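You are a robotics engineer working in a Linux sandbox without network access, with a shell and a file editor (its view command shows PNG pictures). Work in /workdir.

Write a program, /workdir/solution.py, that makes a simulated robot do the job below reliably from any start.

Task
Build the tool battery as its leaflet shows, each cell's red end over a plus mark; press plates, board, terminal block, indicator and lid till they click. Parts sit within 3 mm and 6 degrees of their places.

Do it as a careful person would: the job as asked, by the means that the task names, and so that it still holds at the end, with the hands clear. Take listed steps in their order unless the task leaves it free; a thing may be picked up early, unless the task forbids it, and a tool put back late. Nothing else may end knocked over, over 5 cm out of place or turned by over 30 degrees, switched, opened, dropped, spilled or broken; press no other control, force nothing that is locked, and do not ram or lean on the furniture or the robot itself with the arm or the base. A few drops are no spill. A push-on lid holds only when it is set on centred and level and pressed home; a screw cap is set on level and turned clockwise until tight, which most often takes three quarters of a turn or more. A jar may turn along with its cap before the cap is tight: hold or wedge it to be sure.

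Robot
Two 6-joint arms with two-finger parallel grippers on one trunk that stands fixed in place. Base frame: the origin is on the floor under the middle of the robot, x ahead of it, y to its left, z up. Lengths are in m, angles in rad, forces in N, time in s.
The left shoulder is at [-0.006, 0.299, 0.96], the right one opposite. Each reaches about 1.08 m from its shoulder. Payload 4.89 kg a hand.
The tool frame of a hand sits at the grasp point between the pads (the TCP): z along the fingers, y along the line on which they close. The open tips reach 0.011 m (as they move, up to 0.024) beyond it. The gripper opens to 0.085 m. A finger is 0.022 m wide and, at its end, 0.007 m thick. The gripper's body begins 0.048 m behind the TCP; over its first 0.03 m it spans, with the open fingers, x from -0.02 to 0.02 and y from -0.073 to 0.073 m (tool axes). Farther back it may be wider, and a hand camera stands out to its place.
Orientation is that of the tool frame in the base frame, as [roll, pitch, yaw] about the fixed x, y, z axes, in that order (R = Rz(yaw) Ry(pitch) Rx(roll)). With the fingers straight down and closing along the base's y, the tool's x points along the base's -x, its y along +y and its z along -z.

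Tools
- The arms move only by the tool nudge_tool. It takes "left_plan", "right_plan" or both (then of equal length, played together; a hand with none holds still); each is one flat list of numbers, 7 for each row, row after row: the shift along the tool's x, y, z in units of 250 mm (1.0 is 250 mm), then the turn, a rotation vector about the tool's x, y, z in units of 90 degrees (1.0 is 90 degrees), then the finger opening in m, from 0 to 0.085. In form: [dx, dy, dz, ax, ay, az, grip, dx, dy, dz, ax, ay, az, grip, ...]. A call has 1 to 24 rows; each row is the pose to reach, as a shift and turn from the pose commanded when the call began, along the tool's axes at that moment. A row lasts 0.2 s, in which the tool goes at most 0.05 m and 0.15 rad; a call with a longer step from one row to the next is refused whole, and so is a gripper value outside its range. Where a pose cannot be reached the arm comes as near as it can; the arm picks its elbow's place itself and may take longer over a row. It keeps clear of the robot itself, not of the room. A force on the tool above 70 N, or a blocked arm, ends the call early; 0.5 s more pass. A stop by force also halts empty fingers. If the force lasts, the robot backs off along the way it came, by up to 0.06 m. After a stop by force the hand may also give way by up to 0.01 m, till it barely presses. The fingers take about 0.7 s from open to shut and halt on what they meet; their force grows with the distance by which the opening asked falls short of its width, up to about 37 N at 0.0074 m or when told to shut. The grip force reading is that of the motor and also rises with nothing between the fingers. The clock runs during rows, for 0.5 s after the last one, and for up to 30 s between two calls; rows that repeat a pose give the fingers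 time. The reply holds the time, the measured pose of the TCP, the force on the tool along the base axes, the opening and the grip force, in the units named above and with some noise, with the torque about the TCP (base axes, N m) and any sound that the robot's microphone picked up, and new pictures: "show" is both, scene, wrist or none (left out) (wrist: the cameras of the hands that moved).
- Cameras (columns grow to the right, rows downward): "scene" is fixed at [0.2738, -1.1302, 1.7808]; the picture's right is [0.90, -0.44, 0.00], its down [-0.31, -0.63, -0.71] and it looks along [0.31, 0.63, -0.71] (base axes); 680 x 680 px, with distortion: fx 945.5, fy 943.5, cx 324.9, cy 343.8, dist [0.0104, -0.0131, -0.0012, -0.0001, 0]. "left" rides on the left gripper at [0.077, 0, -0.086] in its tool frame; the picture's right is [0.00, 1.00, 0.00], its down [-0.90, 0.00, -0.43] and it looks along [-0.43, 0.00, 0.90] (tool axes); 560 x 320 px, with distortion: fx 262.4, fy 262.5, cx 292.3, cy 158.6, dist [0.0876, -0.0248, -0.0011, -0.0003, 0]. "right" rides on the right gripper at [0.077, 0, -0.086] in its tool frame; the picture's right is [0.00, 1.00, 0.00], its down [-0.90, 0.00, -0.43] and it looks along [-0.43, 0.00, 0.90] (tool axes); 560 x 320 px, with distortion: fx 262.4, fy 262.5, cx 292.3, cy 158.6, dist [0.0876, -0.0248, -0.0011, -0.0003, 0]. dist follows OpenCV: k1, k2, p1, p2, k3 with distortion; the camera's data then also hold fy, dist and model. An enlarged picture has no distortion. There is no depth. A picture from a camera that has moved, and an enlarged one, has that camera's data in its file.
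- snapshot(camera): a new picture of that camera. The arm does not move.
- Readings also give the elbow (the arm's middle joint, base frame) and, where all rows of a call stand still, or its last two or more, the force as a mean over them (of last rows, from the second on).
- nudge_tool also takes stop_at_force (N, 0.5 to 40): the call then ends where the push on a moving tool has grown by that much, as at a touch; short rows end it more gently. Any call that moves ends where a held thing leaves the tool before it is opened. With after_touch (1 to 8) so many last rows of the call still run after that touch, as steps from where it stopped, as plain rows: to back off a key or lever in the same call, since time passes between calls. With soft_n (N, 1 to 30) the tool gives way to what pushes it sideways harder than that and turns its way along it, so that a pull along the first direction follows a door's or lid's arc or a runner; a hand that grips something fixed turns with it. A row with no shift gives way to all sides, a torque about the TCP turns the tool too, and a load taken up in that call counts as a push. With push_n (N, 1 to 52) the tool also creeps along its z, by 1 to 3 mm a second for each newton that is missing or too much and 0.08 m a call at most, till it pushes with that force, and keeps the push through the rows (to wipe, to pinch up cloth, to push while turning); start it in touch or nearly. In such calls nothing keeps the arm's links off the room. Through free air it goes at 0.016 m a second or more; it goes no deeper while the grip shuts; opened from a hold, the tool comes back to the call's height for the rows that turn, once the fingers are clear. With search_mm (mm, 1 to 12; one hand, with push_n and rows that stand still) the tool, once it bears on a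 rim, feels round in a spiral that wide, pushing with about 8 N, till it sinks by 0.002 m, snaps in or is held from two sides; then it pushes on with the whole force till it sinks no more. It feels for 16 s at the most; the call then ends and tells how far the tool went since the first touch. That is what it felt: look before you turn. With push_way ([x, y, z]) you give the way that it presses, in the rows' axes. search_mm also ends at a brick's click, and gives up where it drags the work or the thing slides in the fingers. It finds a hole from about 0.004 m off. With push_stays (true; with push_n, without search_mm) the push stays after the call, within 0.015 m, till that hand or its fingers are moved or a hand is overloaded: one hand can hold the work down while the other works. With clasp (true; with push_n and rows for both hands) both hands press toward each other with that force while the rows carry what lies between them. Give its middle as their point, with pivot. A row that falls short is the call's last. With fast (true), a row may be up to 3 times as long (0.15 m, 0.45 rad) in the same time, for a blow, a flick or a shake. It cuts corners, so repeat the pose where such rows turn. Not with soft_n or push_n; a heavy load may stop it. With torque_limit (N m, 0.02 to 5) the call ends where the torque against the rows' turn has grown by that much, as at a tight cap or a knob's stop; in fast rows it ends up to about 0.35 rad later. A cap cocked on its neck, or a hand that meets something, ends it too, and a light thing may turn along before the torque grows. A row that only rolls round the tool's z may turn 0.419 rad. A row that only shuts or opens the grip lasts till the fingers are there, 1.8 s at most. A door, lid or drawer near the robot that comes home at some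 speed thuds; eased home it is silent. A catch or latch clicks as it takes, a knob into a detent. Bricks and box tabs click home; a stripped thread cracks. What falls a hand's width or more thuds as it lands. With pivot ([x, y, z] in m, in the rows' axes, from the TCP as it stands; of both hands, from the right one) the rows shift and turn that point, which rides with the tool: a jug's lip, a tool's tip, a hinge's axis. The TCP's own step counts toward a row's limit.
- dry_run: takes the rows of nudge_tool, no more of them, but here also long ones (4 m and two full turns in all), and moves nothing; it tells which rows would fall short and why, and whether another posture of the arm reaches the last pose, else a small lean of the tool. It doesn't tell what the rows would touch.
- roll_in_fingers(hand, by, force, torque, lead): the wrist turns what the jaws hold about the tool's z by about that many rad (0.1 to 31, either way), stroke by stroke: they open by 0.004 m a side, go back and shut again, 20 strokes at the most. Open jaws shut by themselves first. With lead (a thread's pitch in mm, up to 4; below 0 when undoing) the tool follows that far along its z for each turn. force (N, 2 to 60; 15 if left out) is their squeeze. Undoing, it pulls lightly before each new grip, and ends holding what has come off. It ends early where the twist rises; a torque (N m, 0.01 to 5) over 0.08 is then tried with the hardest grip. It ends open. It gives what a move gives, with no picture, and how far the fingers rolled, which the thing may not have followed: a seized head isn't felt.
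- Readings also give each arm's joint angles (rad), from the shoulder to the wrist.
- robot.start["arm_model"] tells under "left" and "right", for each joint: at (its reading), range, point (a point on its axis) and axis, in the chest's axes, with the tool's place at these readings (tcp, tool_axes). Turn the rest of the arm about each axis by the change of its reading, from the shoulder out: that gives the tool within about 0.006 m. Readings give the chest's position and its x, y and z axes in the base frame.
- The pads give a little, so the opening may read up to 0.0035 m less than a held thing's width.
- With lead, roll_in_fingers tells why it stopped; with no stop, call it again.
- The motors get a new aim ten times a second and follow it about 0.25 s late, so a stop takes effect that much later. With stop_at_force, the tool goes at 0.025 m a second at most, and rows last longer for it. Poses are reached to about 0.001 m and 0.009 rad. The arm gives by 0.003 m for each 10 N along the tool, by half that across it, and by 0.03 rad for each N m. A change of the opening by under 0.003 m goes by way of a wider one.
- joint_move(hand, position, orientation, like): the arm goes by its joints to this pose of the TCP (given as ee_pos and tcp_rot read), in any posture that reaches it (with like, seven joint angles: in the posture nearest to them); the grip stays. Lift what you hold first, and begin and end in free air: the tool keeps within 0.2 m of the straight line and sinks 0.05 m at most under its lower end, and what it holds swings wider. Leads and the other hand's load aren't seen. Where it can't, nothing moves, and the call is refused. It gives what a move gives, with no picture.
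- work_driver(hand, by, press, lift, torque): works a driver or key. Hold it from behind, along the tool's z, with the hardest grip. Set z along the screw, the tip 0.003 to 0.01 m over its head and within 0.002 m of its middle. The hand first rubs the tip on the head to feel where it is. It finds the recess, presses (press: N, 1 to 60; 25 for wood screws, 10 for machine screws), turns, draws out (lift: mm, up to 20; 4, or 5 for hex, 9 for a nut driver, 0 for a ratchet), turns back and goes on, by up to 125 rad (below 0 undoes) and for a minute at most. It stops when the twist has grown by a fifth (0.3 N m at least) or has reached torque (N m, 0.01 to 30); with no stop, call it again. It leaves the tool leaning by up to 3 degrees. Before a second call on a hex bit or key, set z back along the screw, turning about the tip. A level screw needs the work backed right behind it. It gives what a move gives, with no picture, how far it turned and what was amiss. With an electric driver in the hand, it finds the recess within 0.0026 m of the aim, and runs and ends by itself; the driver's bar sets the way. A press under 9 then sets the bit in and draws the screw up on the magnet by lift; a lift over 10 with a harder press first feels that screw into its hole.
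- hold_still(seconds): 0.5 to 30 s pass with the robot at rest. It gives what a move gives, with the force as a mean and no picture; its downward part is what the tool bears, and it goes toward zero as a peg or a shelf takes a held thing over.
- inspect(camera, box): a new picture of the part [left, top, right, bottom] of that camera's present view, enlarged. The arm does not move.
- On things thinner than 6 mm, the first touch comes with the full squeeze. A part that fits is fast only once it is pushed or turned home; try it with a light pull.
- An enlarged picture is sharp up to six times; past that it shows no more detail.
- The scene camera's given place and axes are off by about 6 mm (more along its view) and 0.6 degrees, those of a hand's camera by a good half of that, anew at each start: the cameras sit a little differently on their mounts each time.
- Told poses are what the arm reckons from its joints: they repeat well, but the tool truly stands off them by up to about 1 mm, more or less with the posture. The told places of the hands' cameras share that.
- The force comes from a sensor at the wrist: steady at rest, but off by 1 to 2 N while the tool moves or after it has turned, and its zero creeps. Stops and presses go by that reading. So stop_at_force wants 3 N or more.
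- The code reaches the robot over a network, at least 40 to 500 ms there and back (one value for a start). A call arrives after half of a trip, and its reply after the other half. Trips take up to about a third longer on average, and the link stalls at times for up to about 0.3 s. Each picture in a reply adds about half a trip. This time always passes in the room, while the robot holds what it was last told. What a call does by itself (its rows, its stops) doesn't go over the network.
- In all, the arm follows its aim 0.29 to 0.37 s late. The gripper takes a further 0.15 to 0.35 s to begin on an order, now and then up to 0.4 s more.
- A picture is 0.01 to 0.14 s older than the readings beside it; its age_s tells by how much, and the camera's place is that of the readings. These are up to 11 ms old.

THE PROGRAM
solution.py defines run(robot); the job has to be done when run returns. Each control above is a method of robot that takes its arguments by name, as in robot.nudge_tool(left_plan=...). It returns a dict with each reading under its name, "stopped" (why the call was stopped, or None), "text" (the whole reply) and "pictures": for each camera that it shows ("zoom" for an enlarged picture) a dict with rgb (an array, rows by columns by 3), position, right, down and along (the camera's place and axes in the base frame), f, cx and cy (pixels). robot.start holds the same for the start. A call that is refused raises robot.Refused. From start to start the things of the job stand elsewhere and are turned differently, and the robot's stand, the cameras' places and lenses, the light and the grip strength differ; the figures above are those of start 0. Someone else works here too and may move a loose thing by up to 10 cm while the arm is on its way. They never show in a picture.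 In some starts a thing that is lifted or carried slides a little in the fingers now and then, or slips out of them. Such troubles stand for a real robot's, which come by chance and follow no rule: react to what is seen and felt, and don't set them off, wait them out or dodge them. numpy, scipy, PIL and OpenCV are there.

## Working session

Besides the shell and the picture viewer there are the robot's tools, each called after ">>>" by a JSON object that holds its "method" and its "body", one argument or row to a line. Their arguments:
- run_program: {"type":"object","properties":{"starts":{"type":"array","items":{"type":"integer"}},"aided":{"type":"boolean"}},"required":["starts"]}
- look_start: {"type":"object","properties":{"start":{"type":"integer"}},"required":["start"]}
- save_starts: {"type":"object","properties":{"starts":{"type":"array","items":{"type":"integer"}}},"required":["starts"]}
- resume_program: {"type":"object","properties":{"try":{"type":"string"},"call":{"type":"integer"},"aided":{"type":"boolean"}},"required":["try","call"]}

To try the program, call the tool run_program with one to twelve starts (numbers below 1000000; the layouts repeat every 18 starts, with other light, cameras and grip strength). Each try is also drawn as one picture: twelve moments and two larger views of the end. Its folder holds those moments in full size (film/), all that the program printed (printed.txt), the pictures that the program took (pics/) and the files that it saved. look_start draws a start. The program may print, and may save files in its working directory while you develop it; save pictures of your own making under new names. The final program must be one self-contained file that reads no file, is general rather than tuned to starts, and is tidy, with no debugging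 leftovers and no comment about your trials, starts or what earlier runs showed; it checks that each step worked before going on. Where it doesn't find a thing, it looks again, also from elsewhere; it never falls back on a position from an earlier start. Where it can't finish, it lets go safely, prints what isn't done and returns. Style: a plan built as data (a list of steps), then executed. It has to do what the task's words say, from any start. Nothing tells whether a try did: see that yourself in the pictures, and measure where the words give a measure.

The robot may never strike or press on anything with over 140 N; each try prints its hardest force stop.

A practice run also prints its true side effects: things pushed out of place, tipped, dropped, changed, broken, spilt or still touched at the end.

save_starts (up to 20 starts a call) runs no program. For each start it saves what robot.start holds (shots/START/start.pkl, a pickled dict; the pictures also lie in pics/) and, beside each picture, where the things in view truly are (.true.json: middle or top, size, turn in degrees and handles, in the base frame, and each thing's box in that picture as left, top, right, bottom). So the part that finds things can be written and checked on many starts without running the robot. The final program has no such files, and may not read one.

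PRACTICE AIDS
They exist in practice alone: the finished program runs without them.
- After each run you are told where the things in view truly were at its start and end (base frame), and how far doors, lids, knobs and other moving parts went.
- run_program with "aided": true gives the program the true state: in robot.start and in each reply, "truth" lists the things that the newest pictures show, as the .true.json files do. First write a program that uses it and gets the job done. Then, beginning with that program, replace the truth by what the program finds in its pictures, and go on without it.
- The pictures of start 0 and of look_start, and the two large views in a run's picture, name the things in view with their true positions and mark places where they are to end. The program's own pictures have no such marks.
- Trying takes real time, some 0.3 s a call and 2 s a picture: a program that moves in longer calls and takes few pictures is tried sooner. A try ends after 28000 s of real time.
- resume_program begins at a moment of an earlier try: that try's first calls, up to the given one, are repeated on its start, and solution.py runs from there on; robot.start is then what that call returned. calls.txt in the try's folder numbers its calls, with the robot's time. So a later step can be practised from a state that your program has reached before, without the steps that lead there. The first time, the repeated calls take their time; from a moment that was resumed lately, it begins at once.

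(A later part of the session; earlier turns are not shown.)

```bash
cd /workdir && cat src/p7*.py
```

```text
# ---------------------------------------------------------------- the job

SURVEY = [(0.68, -0.58), (0.68, -0.28), (0.68, 0.02), (0.93, 0.02), (0.93, -0.28), (0.93, -0.58)]
# For calibration: the wrist's roll, and where the shell lies in the tool frame.
CALIBRATION = [(-135, 0, 0.075), (-135, 0, 0.2), (-45, 0.07, 0.12), (-45, -0.07, 0.12),
               (45, 0, 0.075), (45, 0, 0.2), (135, 0.06, 0.12), (135, 0, 0.075)]
NUDGES = 1.2 * np.array([(0, 0), (1, 0), (-1, 0), (0, 1), (0, -1), (1, 1), (-1, -1), (1, -1), (-1, 1), (2.2, 0), (-2.2, 0)])
SLOT_NUDGES = 0.55 * np.array([(0, y) for y in (0, 1, -1, 2, -2, 3, -3, 4, -4, 5, -5)])
MOST_TRIES = 14


class Job:
    def __init__(self, robot):
        self.arm, self.helper, self.bench = Arm(robot, 'right'), Arm(robot, 'left'), Bench()
        self.troubles = Trouble, robot.Refused
        self.sought = self.in_hand = self.pressed = None
        self.sweeps = 0

    # ------------------------------------------------------------ getting about

    def route(self, arm, T, height, points):
        """Poses that lead to above T, at a height or more, and keep some points of the tool off the leaflet."""
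        def pulled(pull):
            ends = [arm.drawn_in(moved(P, Z * max(0, height - P[2, 3]))) for P in (arm.aim, T)]
            return [ends[0], *(moved(P, pull * arm.inward(P[:3, 3])) for P in ends if pull), ends[1]]

        def room(pull):
            poses = [P for A, B in zip(pulled(pull), pulled(pull)[1:]) for P in arm.between(A, B, 0.03)]
            return min(0.01, *(self.bench.clearance(P, points, self.sought) for P in poses))

        return pulled(0 if room(0) == 0.01 else max((0, 0.04, 0.08, 0.12), key=room))

    def travel(self, arm, T, opening=None):
        arm.move(*self.route(arm, T, self.bench.skyline + 0.06, hand_points(0.085)[::3]), T, opening=opening)

    def park(self, arm):
        T = arm.with_roll(arm.base + [0.39, 0, 0.14], -Z, 0)
        if norm(T[:3, 3] - arm.aim[:3, 3]) > 0.01:
            self.travel(arm, T)

    # ------------------------------------------------------------ looking

    def face(self, point, distance, yaw=0, slope=86):
        """Turns the camera on a point, from farther off where there is no room."""
        for more in np.arange(0, 0.2, 0.03):
            T = self.arm.viewpoint(point, distance + more, yaw * DEG, slope * DEG)
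            if self.bench.clearance(T, hand_points(0.085)) > 0.02:
                break
        self.travel(self.arm, T, 0.085)

    def wide_view(self, x, y, distance, yaw, slope):
        self.face(np.array([x, y, self.bench.height]), distance, yaw, slope)
        return self.arm.look(apply(self.arm.pose @ Camera.MOUNT, np.array([[-0.64, -0.54, 1], [0.64, 0.17, 1]])))

    def sweep(self):
        """Pictures of the whole bench, each time from another side."""
        yaw, slope = ((0, 86), (50, 70), (-50, 70), (0, 62))[self.sweeps % 4]
        self.sweeps += 1
        return [self.wide_view(x, y, 0.42, yaw, slope) for x, y in SURVEY]

    def survey(self):
        """Finds the shell, calibrates the camera on it, and then finds the other parts."""
        arm = self.arm
        bench = self.bench = Bench()
        self.park(self.helper)
        views = self.sweep()
        arm.camera.balance(views)
        bench.find(LEAFLET, views)
        bench.find(SHELL, views)
        shell, close = bench.part(SHELL), []
        for roll, aside, below in CALIBRATION:
            axes = arm.with_roll(shell.middle, -Z, roll * DEG)[:3, :3]
            self.travel(arm, arm.drawn_in(pose(shell.middle - axes @ [0, aside, below], axes), 8 * MM))
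            close.append(arm.look(shell.corners))
        shell.pose = calibrate(arm.camera, close, shell.pose)
        merits = [agreement(SHELL, shell.pose, [view])[0][0] for view in close]
        note('calib', np.array(merits), arm.camera.error, shell.pose)
        if min(merits) < 0.45:
            arm.camera.error = np.eye(4)
            raise Trouble('the pictures of the shell do not agree')
        shell.sure, shell.built, bench.height = True, True, shell.pose[2, 3]
        for shape in STOCK:
            bench.find(shape, views)
        bench.take_stock()
        note('found', len(bench.parts), 'unsure', *[p.shape.name for p in bench.parts if not p.sure], 'missing', *[s.name for s in STOCK if bench.missing(s)])
        for view in views: note('survey', view=view, items=[(p.shape, p.pose) for p in bench.parts])

    def hunt(self, point):
        """Looks round a point from three sides for whatever has left its place."""
        views = [self.wide_view(*point[:2], 0.36, yaw, slope) for yaw, slope in ((-80, 68), (0, 75), (80, 68))]
        self.bench.revise(views)
        for view in views: note('hunt', view=view, items=[(p.shape, p.pose) for p in self.bench.parts])

    def examine(self, part):
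        views = []
        for yaw in (-125, 0, 125):
            self.face(part.middle, 0.17 + part.shape.radius, yaw, 60)
            views.append(self.arm.look(part.middle + (part.shape.radius + 0.01) * np.vstack([np.eye(3), -np.eye(3)])))
        try: self.bench.settle(part, views)
        finally:
            for view in views: note('exam', view=view, items=[(part.shape, part.pose)])

    def overlook(self, part, axes, opening):
        arm = self.arm
        self.travel(arm, arm.drawn_in(pose(part.middle - axes @ [0.012, 0, 0.115], axes), 8 * MM), opening)
        return arm.look(part.corners)

    def measure(self, part, view, reach=3 * MM, twist=2 * DEG):
        """Updates a part's pose from a picture."""
        score, T = track(part.shape, part.pose, [view], reach, twist, screens=self.bench.screens(part))
        note(' see', part.shape.name, score, inv(part.pose) @ T, view=view, items=[(part.shape, T)])
        if score < 0.42:
            raise Trouble(f'the {part.shape.name} is not where it was')
        part.shift(T)

    # ------------------------------------------------------------ handling

    def seat(self, step):
        return self.bench.part(step.base).pose @ step.seat

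    def off_seat(self, step, part):
        """How far a part lies from a step's seat: sideways, upward, and turned."""
        D = inv(self.seat(step)) @ part.pose
        shift = apply(D, part.shape.middle) - part.shape.middle
        turns = [norm(turn_of(D[:3, :3] @ turn(Z * np.pi * k))) for k in range(1 + part.shape.two_way)]
        return norm(shift[:2]), shift[2], min(turns)

    def in_seat(self, step, part):
        """The cover has less leeway than the rest, since the lid has to go over it."""
        aside, up, turned = self.off_seat(step, part)
        most_aside, most_turned = (1.4, 1.5) if part.shape is COVER else (2.5, 5)
        return aside < most_aside * MM and abs(up) < 2.5 * MM and turned < most_turned * DEG

    def choose(self, step):
        """The loose part for a step: one that lies on the pack, else one that the wrist can turn only this way round."""
        arm, bench = self.arm, self.bench
        others = [other for other in PLAN if other.shape is step.shape and other is not step]
        loose = [part for part in bench.parts if part.shape is step.shape and not part.built
                 and not (part.sure and any(self.in_seat(other, part) for other in others))]
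        if not loose:
            raise Trouble(f'no {step.shape.name} is in sight')
        flipped = replace(step, seat=step.seat @ at(0, 0, 0, 180))

        def rank(part):
            distance = norm((part.middle - bench.part(SHELL).middle)[:2])
            return (distance > 0.07, part.sure, not hold_for_seat(arm, bench, part, part.pose, step),
                    bool(hold_for_seat(arm, bench, part, part.pose, flipped)), distance)

        return min(loose, key=rank) if loose[1:] else loose[0]

    def take(self, arm, part, hold):
        """Looks at a part once more, grips it and checks the width between the fingers."""
        axes = (part.pose @ hold.tool)[:3, :3]
        overhead = arm is self.arm and axes[2, 2] < -0.93
        if not overhead:
            self.face(part.middle, 0.17 + part.shape.radius)
        self.measure(part, self.overlook(part, axes, hold.opening) if overhead else self.arm.look(part.corners), 6 * MM, 6 * DEG)
        tool = part.pose @ hold.tool
        above = arm.drawn_in(moved(tool, Z * (part.top + 4 * MM - apply(tool, hand_points(hold.opening))[:, 2].min())), 2 * MM)
        if arm is not self.arm:
            self.park(self.arm)
        if not overhead:
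            self.travel(arm, arm.drawn_in(moved(above, Z * 0.02)), hold.opening)
        arm.arrive(above)
        arm.feel(tool, 5, 4 * MM)
        if norm(arm.pose[:3, 3] - tool[:3, 3]) > 3 * MM:
            raise Trouble(f'something is in the way at the {part.shape.name}')
        arm.set_fingers(0)
        note(' gap', arm.gap * 1e3, arm.force, inv(tool) @ arm.pose)
        if not hold.matches(arm.gap):
            arm.set_fingers(hold.opening)
            raise Trouble(f'the fingers did not get the {part.shape.name}')
        missed = (inv(part.pose) @ arm.pose - hold.tool)[:3, 3]
        hold.tool = moved(hold.tool, missed * (1 - abs(hold.tool[:3, 1])))
        self.in_hand = arm, hold, part.pose
        part.pose = arm.pose @ inv(hold.tool)

    def size_up(self, part, hold):
        """Measures a freshly gripped part in the fingers."""
        view = self.arm.look(part.corners)
        score, T = track(part.shape, part.pose, [view], 3 * MM, DEG, screens=self.bench.screens(part))
        score, T = track_held(part.shape, T, view, slid=False)
        looks = track_held(part.shape, T, view, slid=True)[1]
        note(' got', score, inv(part.pose) @ T, inv(T) @ looks, view=view, items=[(part.shape, T), (part.shape, looks)])
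        if score < 0.36:
            raise Trouble(f'the {part.shape.name} sits wrongly in the fingers')
        part.pose, hold.tool, hold.looks = T, inv(T) @ view.tool, inv(view.tool) @ looks

    def mind_slide(self, part, hold):
        """Looks whether the held part has slid since the last look, and allows for it."""
        view = self.arm.look(apply(self.arm.pose @ inv(hold.tool), part.shape.corners))
        before = view.tool @ hold.looks
        score, now = track_held(part.shape, before, view, slid=True)
        gain = (agreement(part.shape, now, [view])[0] - agreement(part.shape, before, [view])[0])[0]
        note(' hand' if gain < 0.12 else ' slid', score, 'gain', gain, inv(before) @ now, view=view, items=[(part.shape, before), (part.shape, now)])
        if score < 0.36:
            raise Trouble(f'the {part.shape.name} has slid too far in the fingers')
        slid = gain > 0.12
        if slid:
            hold.tool, hold.looks = hold.tool @ hold.looks @ inv(now) @ view.tool, inv(view.tool) @ now
        part.pose = view.tool @ inv(hold.tool)
        return slid

    def carry(self, arm, part, hold, T):
        """Lifts the held part just clear of what lies on its way, and brings the tool to T from above."""
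        points = np.vstack([hand_points(hold.opening)[::3], apply(inv(hold.tool), part.shape.corners)])
        poses = [arm.aim, *arm.between(arm.aim, T, 0.02)]
        hang = max(-(points @ P[2, :3]).min() for P in poses)
        tops = [other.top for other in self.bench.parts if other is not part and other.shape is not LEAFLET
                and min(norm(P[:2, 3] - other.middle[:2]) for P in poses) < other.shape.radius + part.shape.radius + 0.03]
        height = max(T[2, 3], max([self.bench.height + 0.02, part.bottom, *tops]) + 0.012 + hang)
        arm.move(arm.drawn_in(moved(arm.aim, Z * 12 * MM), MM), step=6 * MM, rest=0)
        arm.move(*self.route(arm, T, height, points), arm.drawn_in(T, 2 * MM), step=0.025)
        part.pose = arm.pose @ inv(hold.tool)

    def let_go(self, arm, part, hold, play):
        part.pose, self.in_hand = hold.goal, None
        arm.set_fingers(hold.width + play)
        arm.rise(0.03, 0.015)

    def set_down(self, arm, part, hold):
        tool = hold.goal @ hold.tool
        self.carry(arm, part, hold, moved(tool, Z * 0.028))
        arm.feel(moved(tool, -Z * 3 * MM), 3, 3 * MM)
        note(' down', inv(tool) @ arm.pose, arm.force)
        self.let_go(arm, part, hold, hold.opening - hold.width)

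    def line_up(self, step, part, hold):
        """Hovers over the seat, or beside it with a part that would hide it, and measures the seat anew."""
        arm, bench = self.arm, self.bench
        base = bench.part(step.base)
        whole = bench.whole_pack() if base.built else base
        seat = inv(base.pose) @ hold.goal
        clear = whole.top + 0.012 - Part(part.shape, hold.goal).bottom
        hover = moved(hold.goal @ hold.tool, Z * clear)
        if part.shape in (SPACER, COVER, LID):
            hover = moved(hover, hover[:3, 1] * 0.1 * np.sign(hover[:3, 1] @ arm.inward(hover[:3, 3])))
        self.carry(arm, part, hold, hover)
        self.mind_slide(part, hold)
        self.measure(whole, arm.look(whole.corners))
        hold.goal = base.pose @ seat
        arm.move(arm.drawn_in(moved(hold.goal @ hold.tool, Z * clear)), step=0.025, rest=0)

    def sink(self, tool, release):
        """Feels down toward a tool pose, past touches that give way; tells how far above it the hand ends."""
        arm, height = self.arm, np.inf
        for force in (5, 7, 7, 7):
            arm.feel(moved(tool, Z * (release or -4 * MM)), force)
            before, height = height, arm.pose[2, 3] - tool[2, 3]
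            note(' in', force, release * 1e3, moved(np.eye(4), (arm.pose - tool)[:3, 3]), arm.force, arm.clicks)
            if arm.clicks or height < release + 2 * MM or height > before - 0.7 * MM:
                break
        return height

    def set_in(self, step, part, hold):
        """Lowers the part into its seat; where it meets a rim, it tries again a little to one side."""
        self.line_up(step, part, hold)
        arm, height = self.arm, step.entry
        for nudge in SLOT_NUDGES if step.base is STAND else NUDGES:
            goal = moved(hold.goal, self.bench.part(step.base).pose[:3, :2] @ nudge * MM)
            for _ in range(3):
                release = min(release_height(self.bench, part, hold.goal @ hold.tool, hold.width), MOST_FALL.get(part.shape, 0))
                arm.arrive(moved(goal @ hold.tool, Z * (max(height, release) + 4 * MM)), step=0.015)
                if not self.mind_slide(part, hold):
                    break
            tool = goal @ hold.tool
            height = self.sink(tool, release)
            if arm.clicks or height < release + 3 * MM:
                break
            arm.rise(4 * MM)
        else:
            raise Trouble(f'the {step.name} does not go in')
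        if step.clicks:
            self.push_home(tool)
        self.ease()
        self.let_go(arm, part, hold, PLAY)

    def put_aside(self, arm, part, hold):
        """Sets the held part down at its hold's goal: on the bench, or a plate in its stand."""
        if part.shape in PLATES and abs(Part(part.shape, hold.goal).bottom - self.bench.height - STAND_HEIGHT) < 2 * MM \
                and quarter_turns(part.shape, hold.goal) < 2 and hold.looks is not None:
            self.set_in(Step(part.shape.name, part.shape, STAND, None, 11 * MM, None), part, hold)
        else:
            self.set_down(arm, part, hold)

    def detour(self, step, part):
        """Moves a part that can't be set in as it lies to a better place, with whichever arm can."""
        for arm in (self.arm, self.helper):
            hold = hold_for_detour(arm, self.arm, self.bench, part, step)
            if hold:
                note(' bring', arm.side, part.pose, hold.tool, hold.goal)
                tipped = part.pose[2, 2] < 0.99
                self.take(arm, part, hold)
                if part.shape in PLATES and arm is self.arm:
                    self.size_up(part, hold)
                self.put_aside(arm, part, hold)
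                part.sure = not tipped
                return self.park(self.helper)
        self.drag(part)

    def finger_tips(self, point, yaw):
        """The tool pose that puts the shut finger tips on a point, turned to a yaw or its opposite."""
        tools = [pose(point + Z * tip_reach(0), turn(Z * a) * [1, -1, -1]) for a in (yaw, yaw + np.pi)]
        return min(tools, key=lambda T: abs(self.arm.roll(T)))

    def drag(self, part):
        """Draws a part that leaves the fingers no room into the open, with their tips pressed on it."""
        arm, bench = self.arm, self.bench
        skin = apply(part.pose, part.shape.skin)

        def freedom(shift):
            rooms = [bench.room(skin + k * shift + Z * 2 * MM, part) for k in (0.2, 0.5, 1)]
            return bench.within(skin + shift).all(), sum(rooms) + 0.1 * shift @ arm.inward(part.middle)

        shift = max((turn(Z * a * DEG) @ X * 0.03 for a in range(0, 360, 20)), key=freedom)
        tops = [point for point in skin if not hidden(apply(inv(part.pose), point[None] + Z * MM), Z @ part.pose[:3, :3], part.shape.solids)[0]]
        tools = (self.finger_tips(point, yaw * DEG) for point in sorted(tops, key=lambda point: norm((point - part.middle)[:2]))
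                 for yaw in range(0, 180, 30))
        tool = next((T for T in tools if workable(arm, T, 0.02) and bench.clearance(T, hand_points(0), part) > 1.5 * MM), None)
        if tool is None:
            raise Trouble(f'neither hand can get at the {part.shape.name}')
        note(' drag', part.pose, tool, shift * 1e3)
        self.travel(arm, moved(tool, Z * 0.02), 0)
        arm.feel(moved(tool, -Z * 0.012), 4)
        arm.move(moved(arm.aim, -Z * 2.5 * MM), rest=1)
        arm.feel(moved(arm.aim, shift), 15)
        arm.rise(0.02)
        part.pose, part.sure = moved(part.pose, shift * 0.6), False

    def push_home(self, tool):
        arm = self.arm
        for force in (12, 22, 34):
            if not arm.clicks:
                touched = arm.feel(moved(tool, -Z * (2 * MM + GIVE * force)), force)
                note(' push', force, touched, inv(tool) @ arm.pose, arm.force, arm.clicks)

    def ease(self):
        """Takes back a push that is still on."""
        arm = self.arm
        if arm.force[2] > 3:
            arm.rise(max(MM, arm.pose[2, 3] - arm.aim[2, 3] - MM))

    def press(self, step, part):
        """Presses a part that lies in its seat with the shut finger tips."""
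        arm, seat = self.arm, self.seat(step)
        tool = self.finger_tips(apply(seat, np.array(step.press) * MM), np.arctan2(seat[1, 1], seat[0, 1]))
        self.travel(arm, moved(tool, Z * (part.top - tool[2, 3] + 0.032)), 0)
        arm.feel(moved(tool, -Z * 5 * MM), 6)
        note(' press', inv(tool) @ arm.pose, arm.force, arm.clicks)
        if step.clicks and arm.pose[2, 3] - tool[2, 3] < 5 * MM:
            self.push_home(tool)
        self.ease()
        arm.rise(0.02)
        part.pose = seat

    def check(self, step, part):
        """Looks whether the part lies in its seat."""
        arm, pack = self.arm, self.bench.whole_pack(part)
        crown = Part(SHELL, moved(pack.pose, Z * (part.top - self.bench.part(SHELL).top)))
        view = self.overlook(crown, arm.with_roll(pack.middle, -Z, arm.roll(arm.aim))[:3, :3], 0.085)
        if part.shape not in (COVER, LID):
            self.measure(pack, view)
        self.measure(part, view)
        note(' off', *np.array(self.off_seat(step, part)) / [MM, MM, DEG])
        if not self.in_seat(step, part):
            raise Trouble(f'the {step.name} is not in its seat')
        if step.clicks and not arm.clicks:
            raise Trouble(f'the {step.name} has not clicked')

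    # ------------------------------------------------------------ carrying out the plan

    def attempt(self, step):
        """Takes a step's part one stage on; tells whether the step is then done."""
        arm = self.arm
        part = self.sought = self.choose(step)
        if not part.sure:
            self.examine(part)
            part = self.sought = self.choose(step)
        aside, up, turned = self.off_seat(step, part)
        if self.in_seat(step, part) and (arm.clicks or not step.clicks):
            part.pose = self.seat(step)
        elif aside < 3 * MM and turned < 15 * DEG and not self.pressed:
            self.pressed = True
            self.press(step, part)
        else:
            self.pressed = False
            hold = hold_for_seat(arm, self.bench, part, part.pose, step)
            if not hold:
                self.detour(step, part)
                return False
            note(' hold', hold.tool)
            self.take(arm, part, hold)
            self.size_up(part, hold)
            self.set_in(step, part, hold)
            if step.clicks and not arm.clicks:
                self.press(step, part)
        self.check(step, part)
        part.built = True
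        if part.shape not in (COVER, BOARD):
            part.pose = self.seat(step)
        return True

    def empty_hands(self):
        """Puts back what a hand holds; failing that, sets it down where it is."""
        in_hand, self.in_hand = self.in_hand, None
        if in_hand:
            arm, hold, hold.goal = in_hand
            note(' recover', arm.pose, arm.gap * 1e3, extra(arm))
            if hold.matches(arm.gap):
                with suppress(*self.troubles):
                    self.put_aside(arm, self.sought, hold)
        for arm in (self.helper, self.arm):
            if arm.opening == 0 and arm.gap > 1.5 * MM:
                with suppress(*self.troubles):
                    arm.feel(moved(arm.aim, Z * (self.bench.height + 0.03 - arm.aim[2, 3])), 4, 5 * MM)
                arm.set_fingers(arm.gap + 6 * MM)

    def recover(self, step):
        """Empties the hands, and finds out where things now lie."""
        bench, part = self.bench, self.sought
        if self.in_hand and not self.in_hand[1].matches(self.in_hand[0].gap):
            part.pose, bench.phantoms = self.in_hand[0].pose @ inv(self.in_hand[1].tool), []
        self.empty_hands()
        self.park(self.helper)
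        with suppress(Trouble):
            self.arm.rise(0.03)
        if part in bench.parts:
            bench.parts.remove(part)
        if part:
            self.hunt(part.middle)
        if not any(other.shape is step.shape and not other.built for other in bench.parts) or bench.missing(step.shape):
            bench.revise(self.sweep())

    def do(self, step):
        self.arm.clicks, self.pressed, troubled = 0, False, False
        for _ in range(MOST_TRIES):
            try:
                if troubled:
                    self.recover(step)
                self.sought, troubled = None, False
                if self.attempt(step):
                    return True
            except self.troubles as trouble:
                print(f'{step.name}: {trouble}')
                note('TROUBLE', step.name, trouble, f'call{_calls[0]}')
                troubled = True
        return False

    def prepare(self):
        for _ in range(4):
            try:
                self.survey()
                return True
            except self.troubles as trouble:
                print(f'survey: {trouble}')
        return False

    def finish(self):
        with suppress(*self.troubles):
            self.empty_hands()
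        for arm in (self.helper, self.arm):
            with suppress(*self.troubles):
                self.park(arm)


def run(robot):
    job, steps = Job(robot), list(PLAN)
    if job.prepare():
        while steps and (note('==', steps[0].name, job.arm.reply['time']) or job.do(steps[0])):
            steps.pop(0)
    job.finish()
    print('Not done: ' + ', '.join(step.name for step in steps) if steps else 'The battery is built.')
```

```bash
cd /workdir && cat dev/debug.py dev/drops.py dev/mkr.py dev/ed.py dev/f.sh dev/t10.py
```

```text
import pickle as _pk, time as _time, re as _re
_n = [0]
_log = open('log.txt', 'w')
_calls = [0]
def _fmt(v):
    if isinstance(v, np.ndarray) and v.shape == (4, 4):
        return '<%.1f %.1f %.1f|%.1f %.1f %.1f>' % (*(v[:3, 3] * 1e3), *(turn_of(v[:3, :3]) / DEG))
    if isinstance(v, np.ndarray): return '[' + ' '.join('%.2g' % x if abs(x) < 10 else '%.0f' % x for x in v.ravel().round(2)) + ']'
    if isinstance(v, (float, np.floating)): return '%.2f' % v
    return str(v)
def note(*a, view=None, items=()):
    tag = ''
    if view is not None:
        _n[0] += 1; tag = f' v{_n[0]}'
        d = {k: v for k, v in view.__dict__.items() if k not in ('maps', 'soft', 'camera', 'rgb')}
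        _pk.dump((d, cv2.imencode('.png', view.rgb)[1], view.camera.error, view.camera.bench_colour, [(s.name if s.name != 'pack' else [(m.name, P) for m, P in s.members], T) for s, T in items]), open(f'v{_n[0]}.pkl', 'wb'))
    if a[0] == '==': tag += f' call{_calls[0]}'
    print(_re.sub(r'(?<![\d])0\.(\d)', r'.\1', _re.sub(r'-?(?<![\d])0\.0(?!\d)', '0', ' '.join(map(_fmt, a)))) + tag, file=_log, flush=True)
def extra(arm):
    return ' / '.join(l for l in arm.reply['text'].split('\n') if not l.startswith(('left_', 'right_', 'time', 'chest', 'right joints', 'left joints')))
class _Counted:
    def __init__(s, r): s._r = r; s.start = r.start; s.Refused = r.Refused
    def __getattr__(s, k):
        def f(**kw):
            r = getattr(s._r, k)(**kw); _calls[0] += 1
            return r
        return f
_run = run
def run(robot):
    t = _time.time()
    _run(_Counted(robot))
    print('real', round(_time.time() - t), 'cpu', round(_time.process_time()))

def _dump(job, step, troubled):
    b = job.bench
    def P(p): return (p.shape.name, p.pose, p.sure, p.built)
    ih = job.in_hand and (job.in_hand[0].side, job.in_hand[1].__dict__, job.in_hand[2])
    S = dict(step=step.name, troubled=troubled, parts=[P(p) for p in b.parts], phantoms=[P(p) for p in b.phantoms], height=b.height, extent=b.extent,
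             sought=job.sought and (b.parts.index(job.sought) if job.sought in b.parts else P(job.sought)), in_hand=ih,
             arms=[dict(aim=a.aim, opening=a.opening, clicks=a.clicks, lens={k: v for k, v in a.lens.items() if k != 'rgb'}, cam=a.camera.__dict__) for a in (job.arm, job.helper)],
             model=job.arm.robot.start['arm_model'])
    _pk.dump(S, open(f'state{_calls[0]}.pkl', 'wb'))
_attempt, _recover = Job.attempt, Job.recover
Job.attempt = lambda s, step: (_dump(s, step, False), note(' try', f'call{_calls[0]}'), _attempt(s, step))[-1]
Job.recover = lambda s, step: (_dump(s, step, True), _recover(s, step))[-1]

import random as _rnd
_armed, _dropped = [None], set()
_carry, _do = Job.carry, Job.do
def _do2(s, step):
    s._step = step
    return _do(s, step)
def _carry2(s, arm, part, hold, T):
    if s._step.name not in _dropped:
        _dropped.add(s._step.name)
        if _rnd.random() < _DROP(s._step.name): _armed[0] = hold.width + 0.008
    return _carry(s, arm, part, hold, T)
Job.carry, Job.do = _carry2, _do2
def _nudge(s, **kw):
    key = 'right_plan' if 'right_plan' in kw else 'left_plan'
    rows = np.array(kw[key]).reshape(-1, 7)
    _calls[0] += 1
    if _armed[0] and len(rows) > 5:
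        k = _rnd.randint(0, min(len(rows) - 2, 16))
        rows = rows[:k + 4]; rows[k:, 6] = min(_armed[0], .085); _armed[0] = None
        rows = np.vstack([rows] + [rows[-1:]] * 4); rows[-2:, 6] = 0
        r = s._r.nudge_tool(**{**kw, key: rows.ravel().tolist()})
        return {**r, 'stopped': 'x: DEV DROP; y'}
    return s._r.nudge_tool(**kw)
_Counted.nudge_tool = _nudge
"""mkr.py RUN CALL [count] [addon]: solution.py that resumes from a dumped state"""
import sys,pickle,glob,base64
run,call=sys.argv[1],int(sys.argv[2]);count=int(sys.argv[3]) if len(sys.argv)>3 else 1
blob=open(f'/workdir/runs/{run}/state{call}.pkl','rb').read()
src=''.join(open(f).read() for f in sorted(glob.glob('/workdir/src/p*.py'))+['/workdir/dev/debug.py'])
src+=f'''
import base64 as _b
def _restore(robot):
    S = _pk.loads(_b.b64decode({base64.b64encode(blob)!r}))
    SH = {{s.name: s for s in (*STOCK, STAND, RACK)}}
    r = _Counted(robot); _calls[0] = {call}
    r.start = {{**robot.start, 'arm_model': S['model'], 'pictures': {{k: {{**a['lens'], 'rgb': np.zeros((320, 560, 3))}} for k, a in zip(('right', 'left'), S['arms'])}}}}
    job = Job(r); b = job.bench
    for arm, a in zip((job.arm, job.helper), S['arms']):
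        arm.aim, arm.opening, arm.clicks = a['aim'], a['opening'], a['clicks']; arm.camera.__dict__.update(a['cam'])
    def P(p): return Part(SH[p[0]], *p[1:])
    b.parts, b.phantoms, b.height, b.extent = [P(p) for p in S['parts']], [P(p) for p in S['phantoms']], S['height'], S['extent']
    job.sought = b.parts[S['sought']] if isinstance(S['sought'], int) else S['sought'] and P(S['sought'])
    if S['in_hand']: job.in_hand = (job.arm if S['in_hand'][0] == 'right' else job.helper, Hold(**S['in_hand'][1]), S['in_hand'][2])
    return job, S
def run(robot):
    job, S = _restore(robot)
    k = [s.name for s in PLAN].index(S['step'])
    if S['troubled']: job.recover(PLAN[k])
    for step in PLAN[k:k + {count}]:
        note('==', step.name, job.arm.reply['time'])
        if not job.do(step): print('FAILED', step.name); break
    job.finish()
'''+''.join(open(f).read() for f in sys.argv[4:])
open('/workdir/solution.py','w').write(src)
def sub(f,*pairs):
    p='/workdir/src/'+__import__('glob').glob('/workdir/src/'+f+'*')[0].split('/')[-1]
    s=open(p).read()
    for a,b in zip(pairs[::2],pairs[1::2]):
        if isinstance(a,tuple):
            i=s.index(a[0]);j=s.index(a[1],i) if a[1] else len(s);s=s[:i]+b+s[j:]
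        else:
            assert s.count(a)==1,(s.count(a),a)
            s=s.replace(a,b)
    open(p,'w').write(s)
f() { awk "/^== $2/{p=1;print;next} /^==/{p=0} p" /workdir/runs/$1/log.txt | grep -v -E '^hunt|^ hand |^evidence|^ try|^ recover' | awk '/^exam/{if(++n%3==1)print;next}1' | cut -c1-${3:-130}; }
g () 
{ 
    f "$@" | awk '/^ in /{match($0,/<[^|]*\|/); s=s" "substr($0,RSTART+1,RLENGTH-2)";"; next} {if(s)print " in"substr(s,1,150); s=""; print}' | grep -v -E '^exam|^ gap|^find'
}
from lib import *
import re
class R: pass
def state(run,call):
    S=pickle.load(open(f'/workdir/runs/{run}/state{call}.pkl','rb'))
    s=int(run.split('start')[1]);r=R();r.start=pickle.load(open(f'/workdir/shots/{s%18}/start.pkl','rb'));r.Refused=KeyError;r.start['arm_model']=S['model']
    job=Job(r);b=job.bench;P=lambda p:Part(SH[p[0]],*p[1:])
    b.parts,b.phantoms,b.height,b.extent=[P(p) for p in S['parts']],[],S['height'],S['extent']
    job.sought=b.parts[S['sought']] if isinstance(S['sought'],int) else S['sought'] and P(S['sought'])
    return job,b,S
def after(run,call,kind):
    L=open(f'/workdir/runs/{run}/log.txt').read();L=L[re.search(f'call{call}\\b',L).end():]
    return views_of(run,[int(n) for n in re.findall(f'^{kind} v(\\d+)',L,re.M)[:3]])
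def blobs(shape,views,bench,centre):
    step=3*MM;size=min(np.sort(shape.size)[1]/2.2,shape.radius/3)
    grid=np.stack(np.meshgrid(centre[0]+span(.15,step),centre[1]+span(.15,step),bench.height+np.arange(2*MM,.09,step),indexing='ij'),-1);G=grid.reshape(-1,3)
    least,count=np.ones(len(G)),np.zeros(len(G))
    A=[sample(likeness(v.colours(),np.array(PAINT[shape.key])).astype(np.float32),v.project(grid.reshape(len(grid),-1,3))).ravel() for v in views]
    some=np.sum(A,0)>.6
    for v,a in zip(views,A):
        seen=some.copy();seen[some]=v.shows(G[some],bench.screens())
        least[seen]=np.minimum(least,a)[seen];count+=seen
    from scipy import ndimage as N
    heat=N.gaussian_filter((least*(count>1)).reshape(grid.shape[:3]),size/step,mode='constant')
    pk=(heat==N.maximum_filter(heat,5))&(heat>.2*heat.max())
    o=np.argsort(-heat[pk]);return grid[pk][o],heat[pk][o]
def find_tilted(shape,rest,spot,views,screens):
    step=np.clip(shape.radius/9,2*MM,5*MM);T=moved(rest,spot-apply(rest,shape.middle))
    tilts=[Y*a for a in span(66,22)] if shape is CELL else lattice(40,20)
    poses=[moved(moved(T,spin=t*DEG,about=spot),spin=Z*a*DEG,about=spot) for t in tilts for a in range(0,360,15)]
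    rough=search(shape,poses,views,np.array(list(product(span(3*step,step),repeat=3))),step*.7,screens)
    return [track_freely(shape,T,views,screens) for _,T in rough[:4]],[round(s,2) for s,_ in rough[:4]]
def d(T,sh): return (apply(T,sh.middle)*1e3).round(0).tolist(),T[2,:3].round(2).tolist()
if __name__=='__main__':
  for run,call,sh in (('021_start68',383,CELL),('021_start68',460,CELL),('021_start70',448,CELL),('021_start68',44,RED_PLATE),('021_start70',45,RED_PLATE)):
    job,b,S=state(run,call);b.parts.remove(job.sought);V,_=after(run,call,'hunt');t=time.time()
    c=S['arms'][0]['aim'][:3,3];sp,h=blobs(sh,V,b,c);print(run,call,(sp[:4]*1e3).round().tolist(),h[:4].round(2),'%.0fs'%(time.time()-t))
    F,r=find_tilted(sh,rests_of(sh)[-1],sp[0],V,b.screens(Part(sh,pose(sp[0]))));print('   ',r,[round(s,2) for s,T in F],d(best(F)[1],sh),'%.0fs'%(time.time()-t))
```

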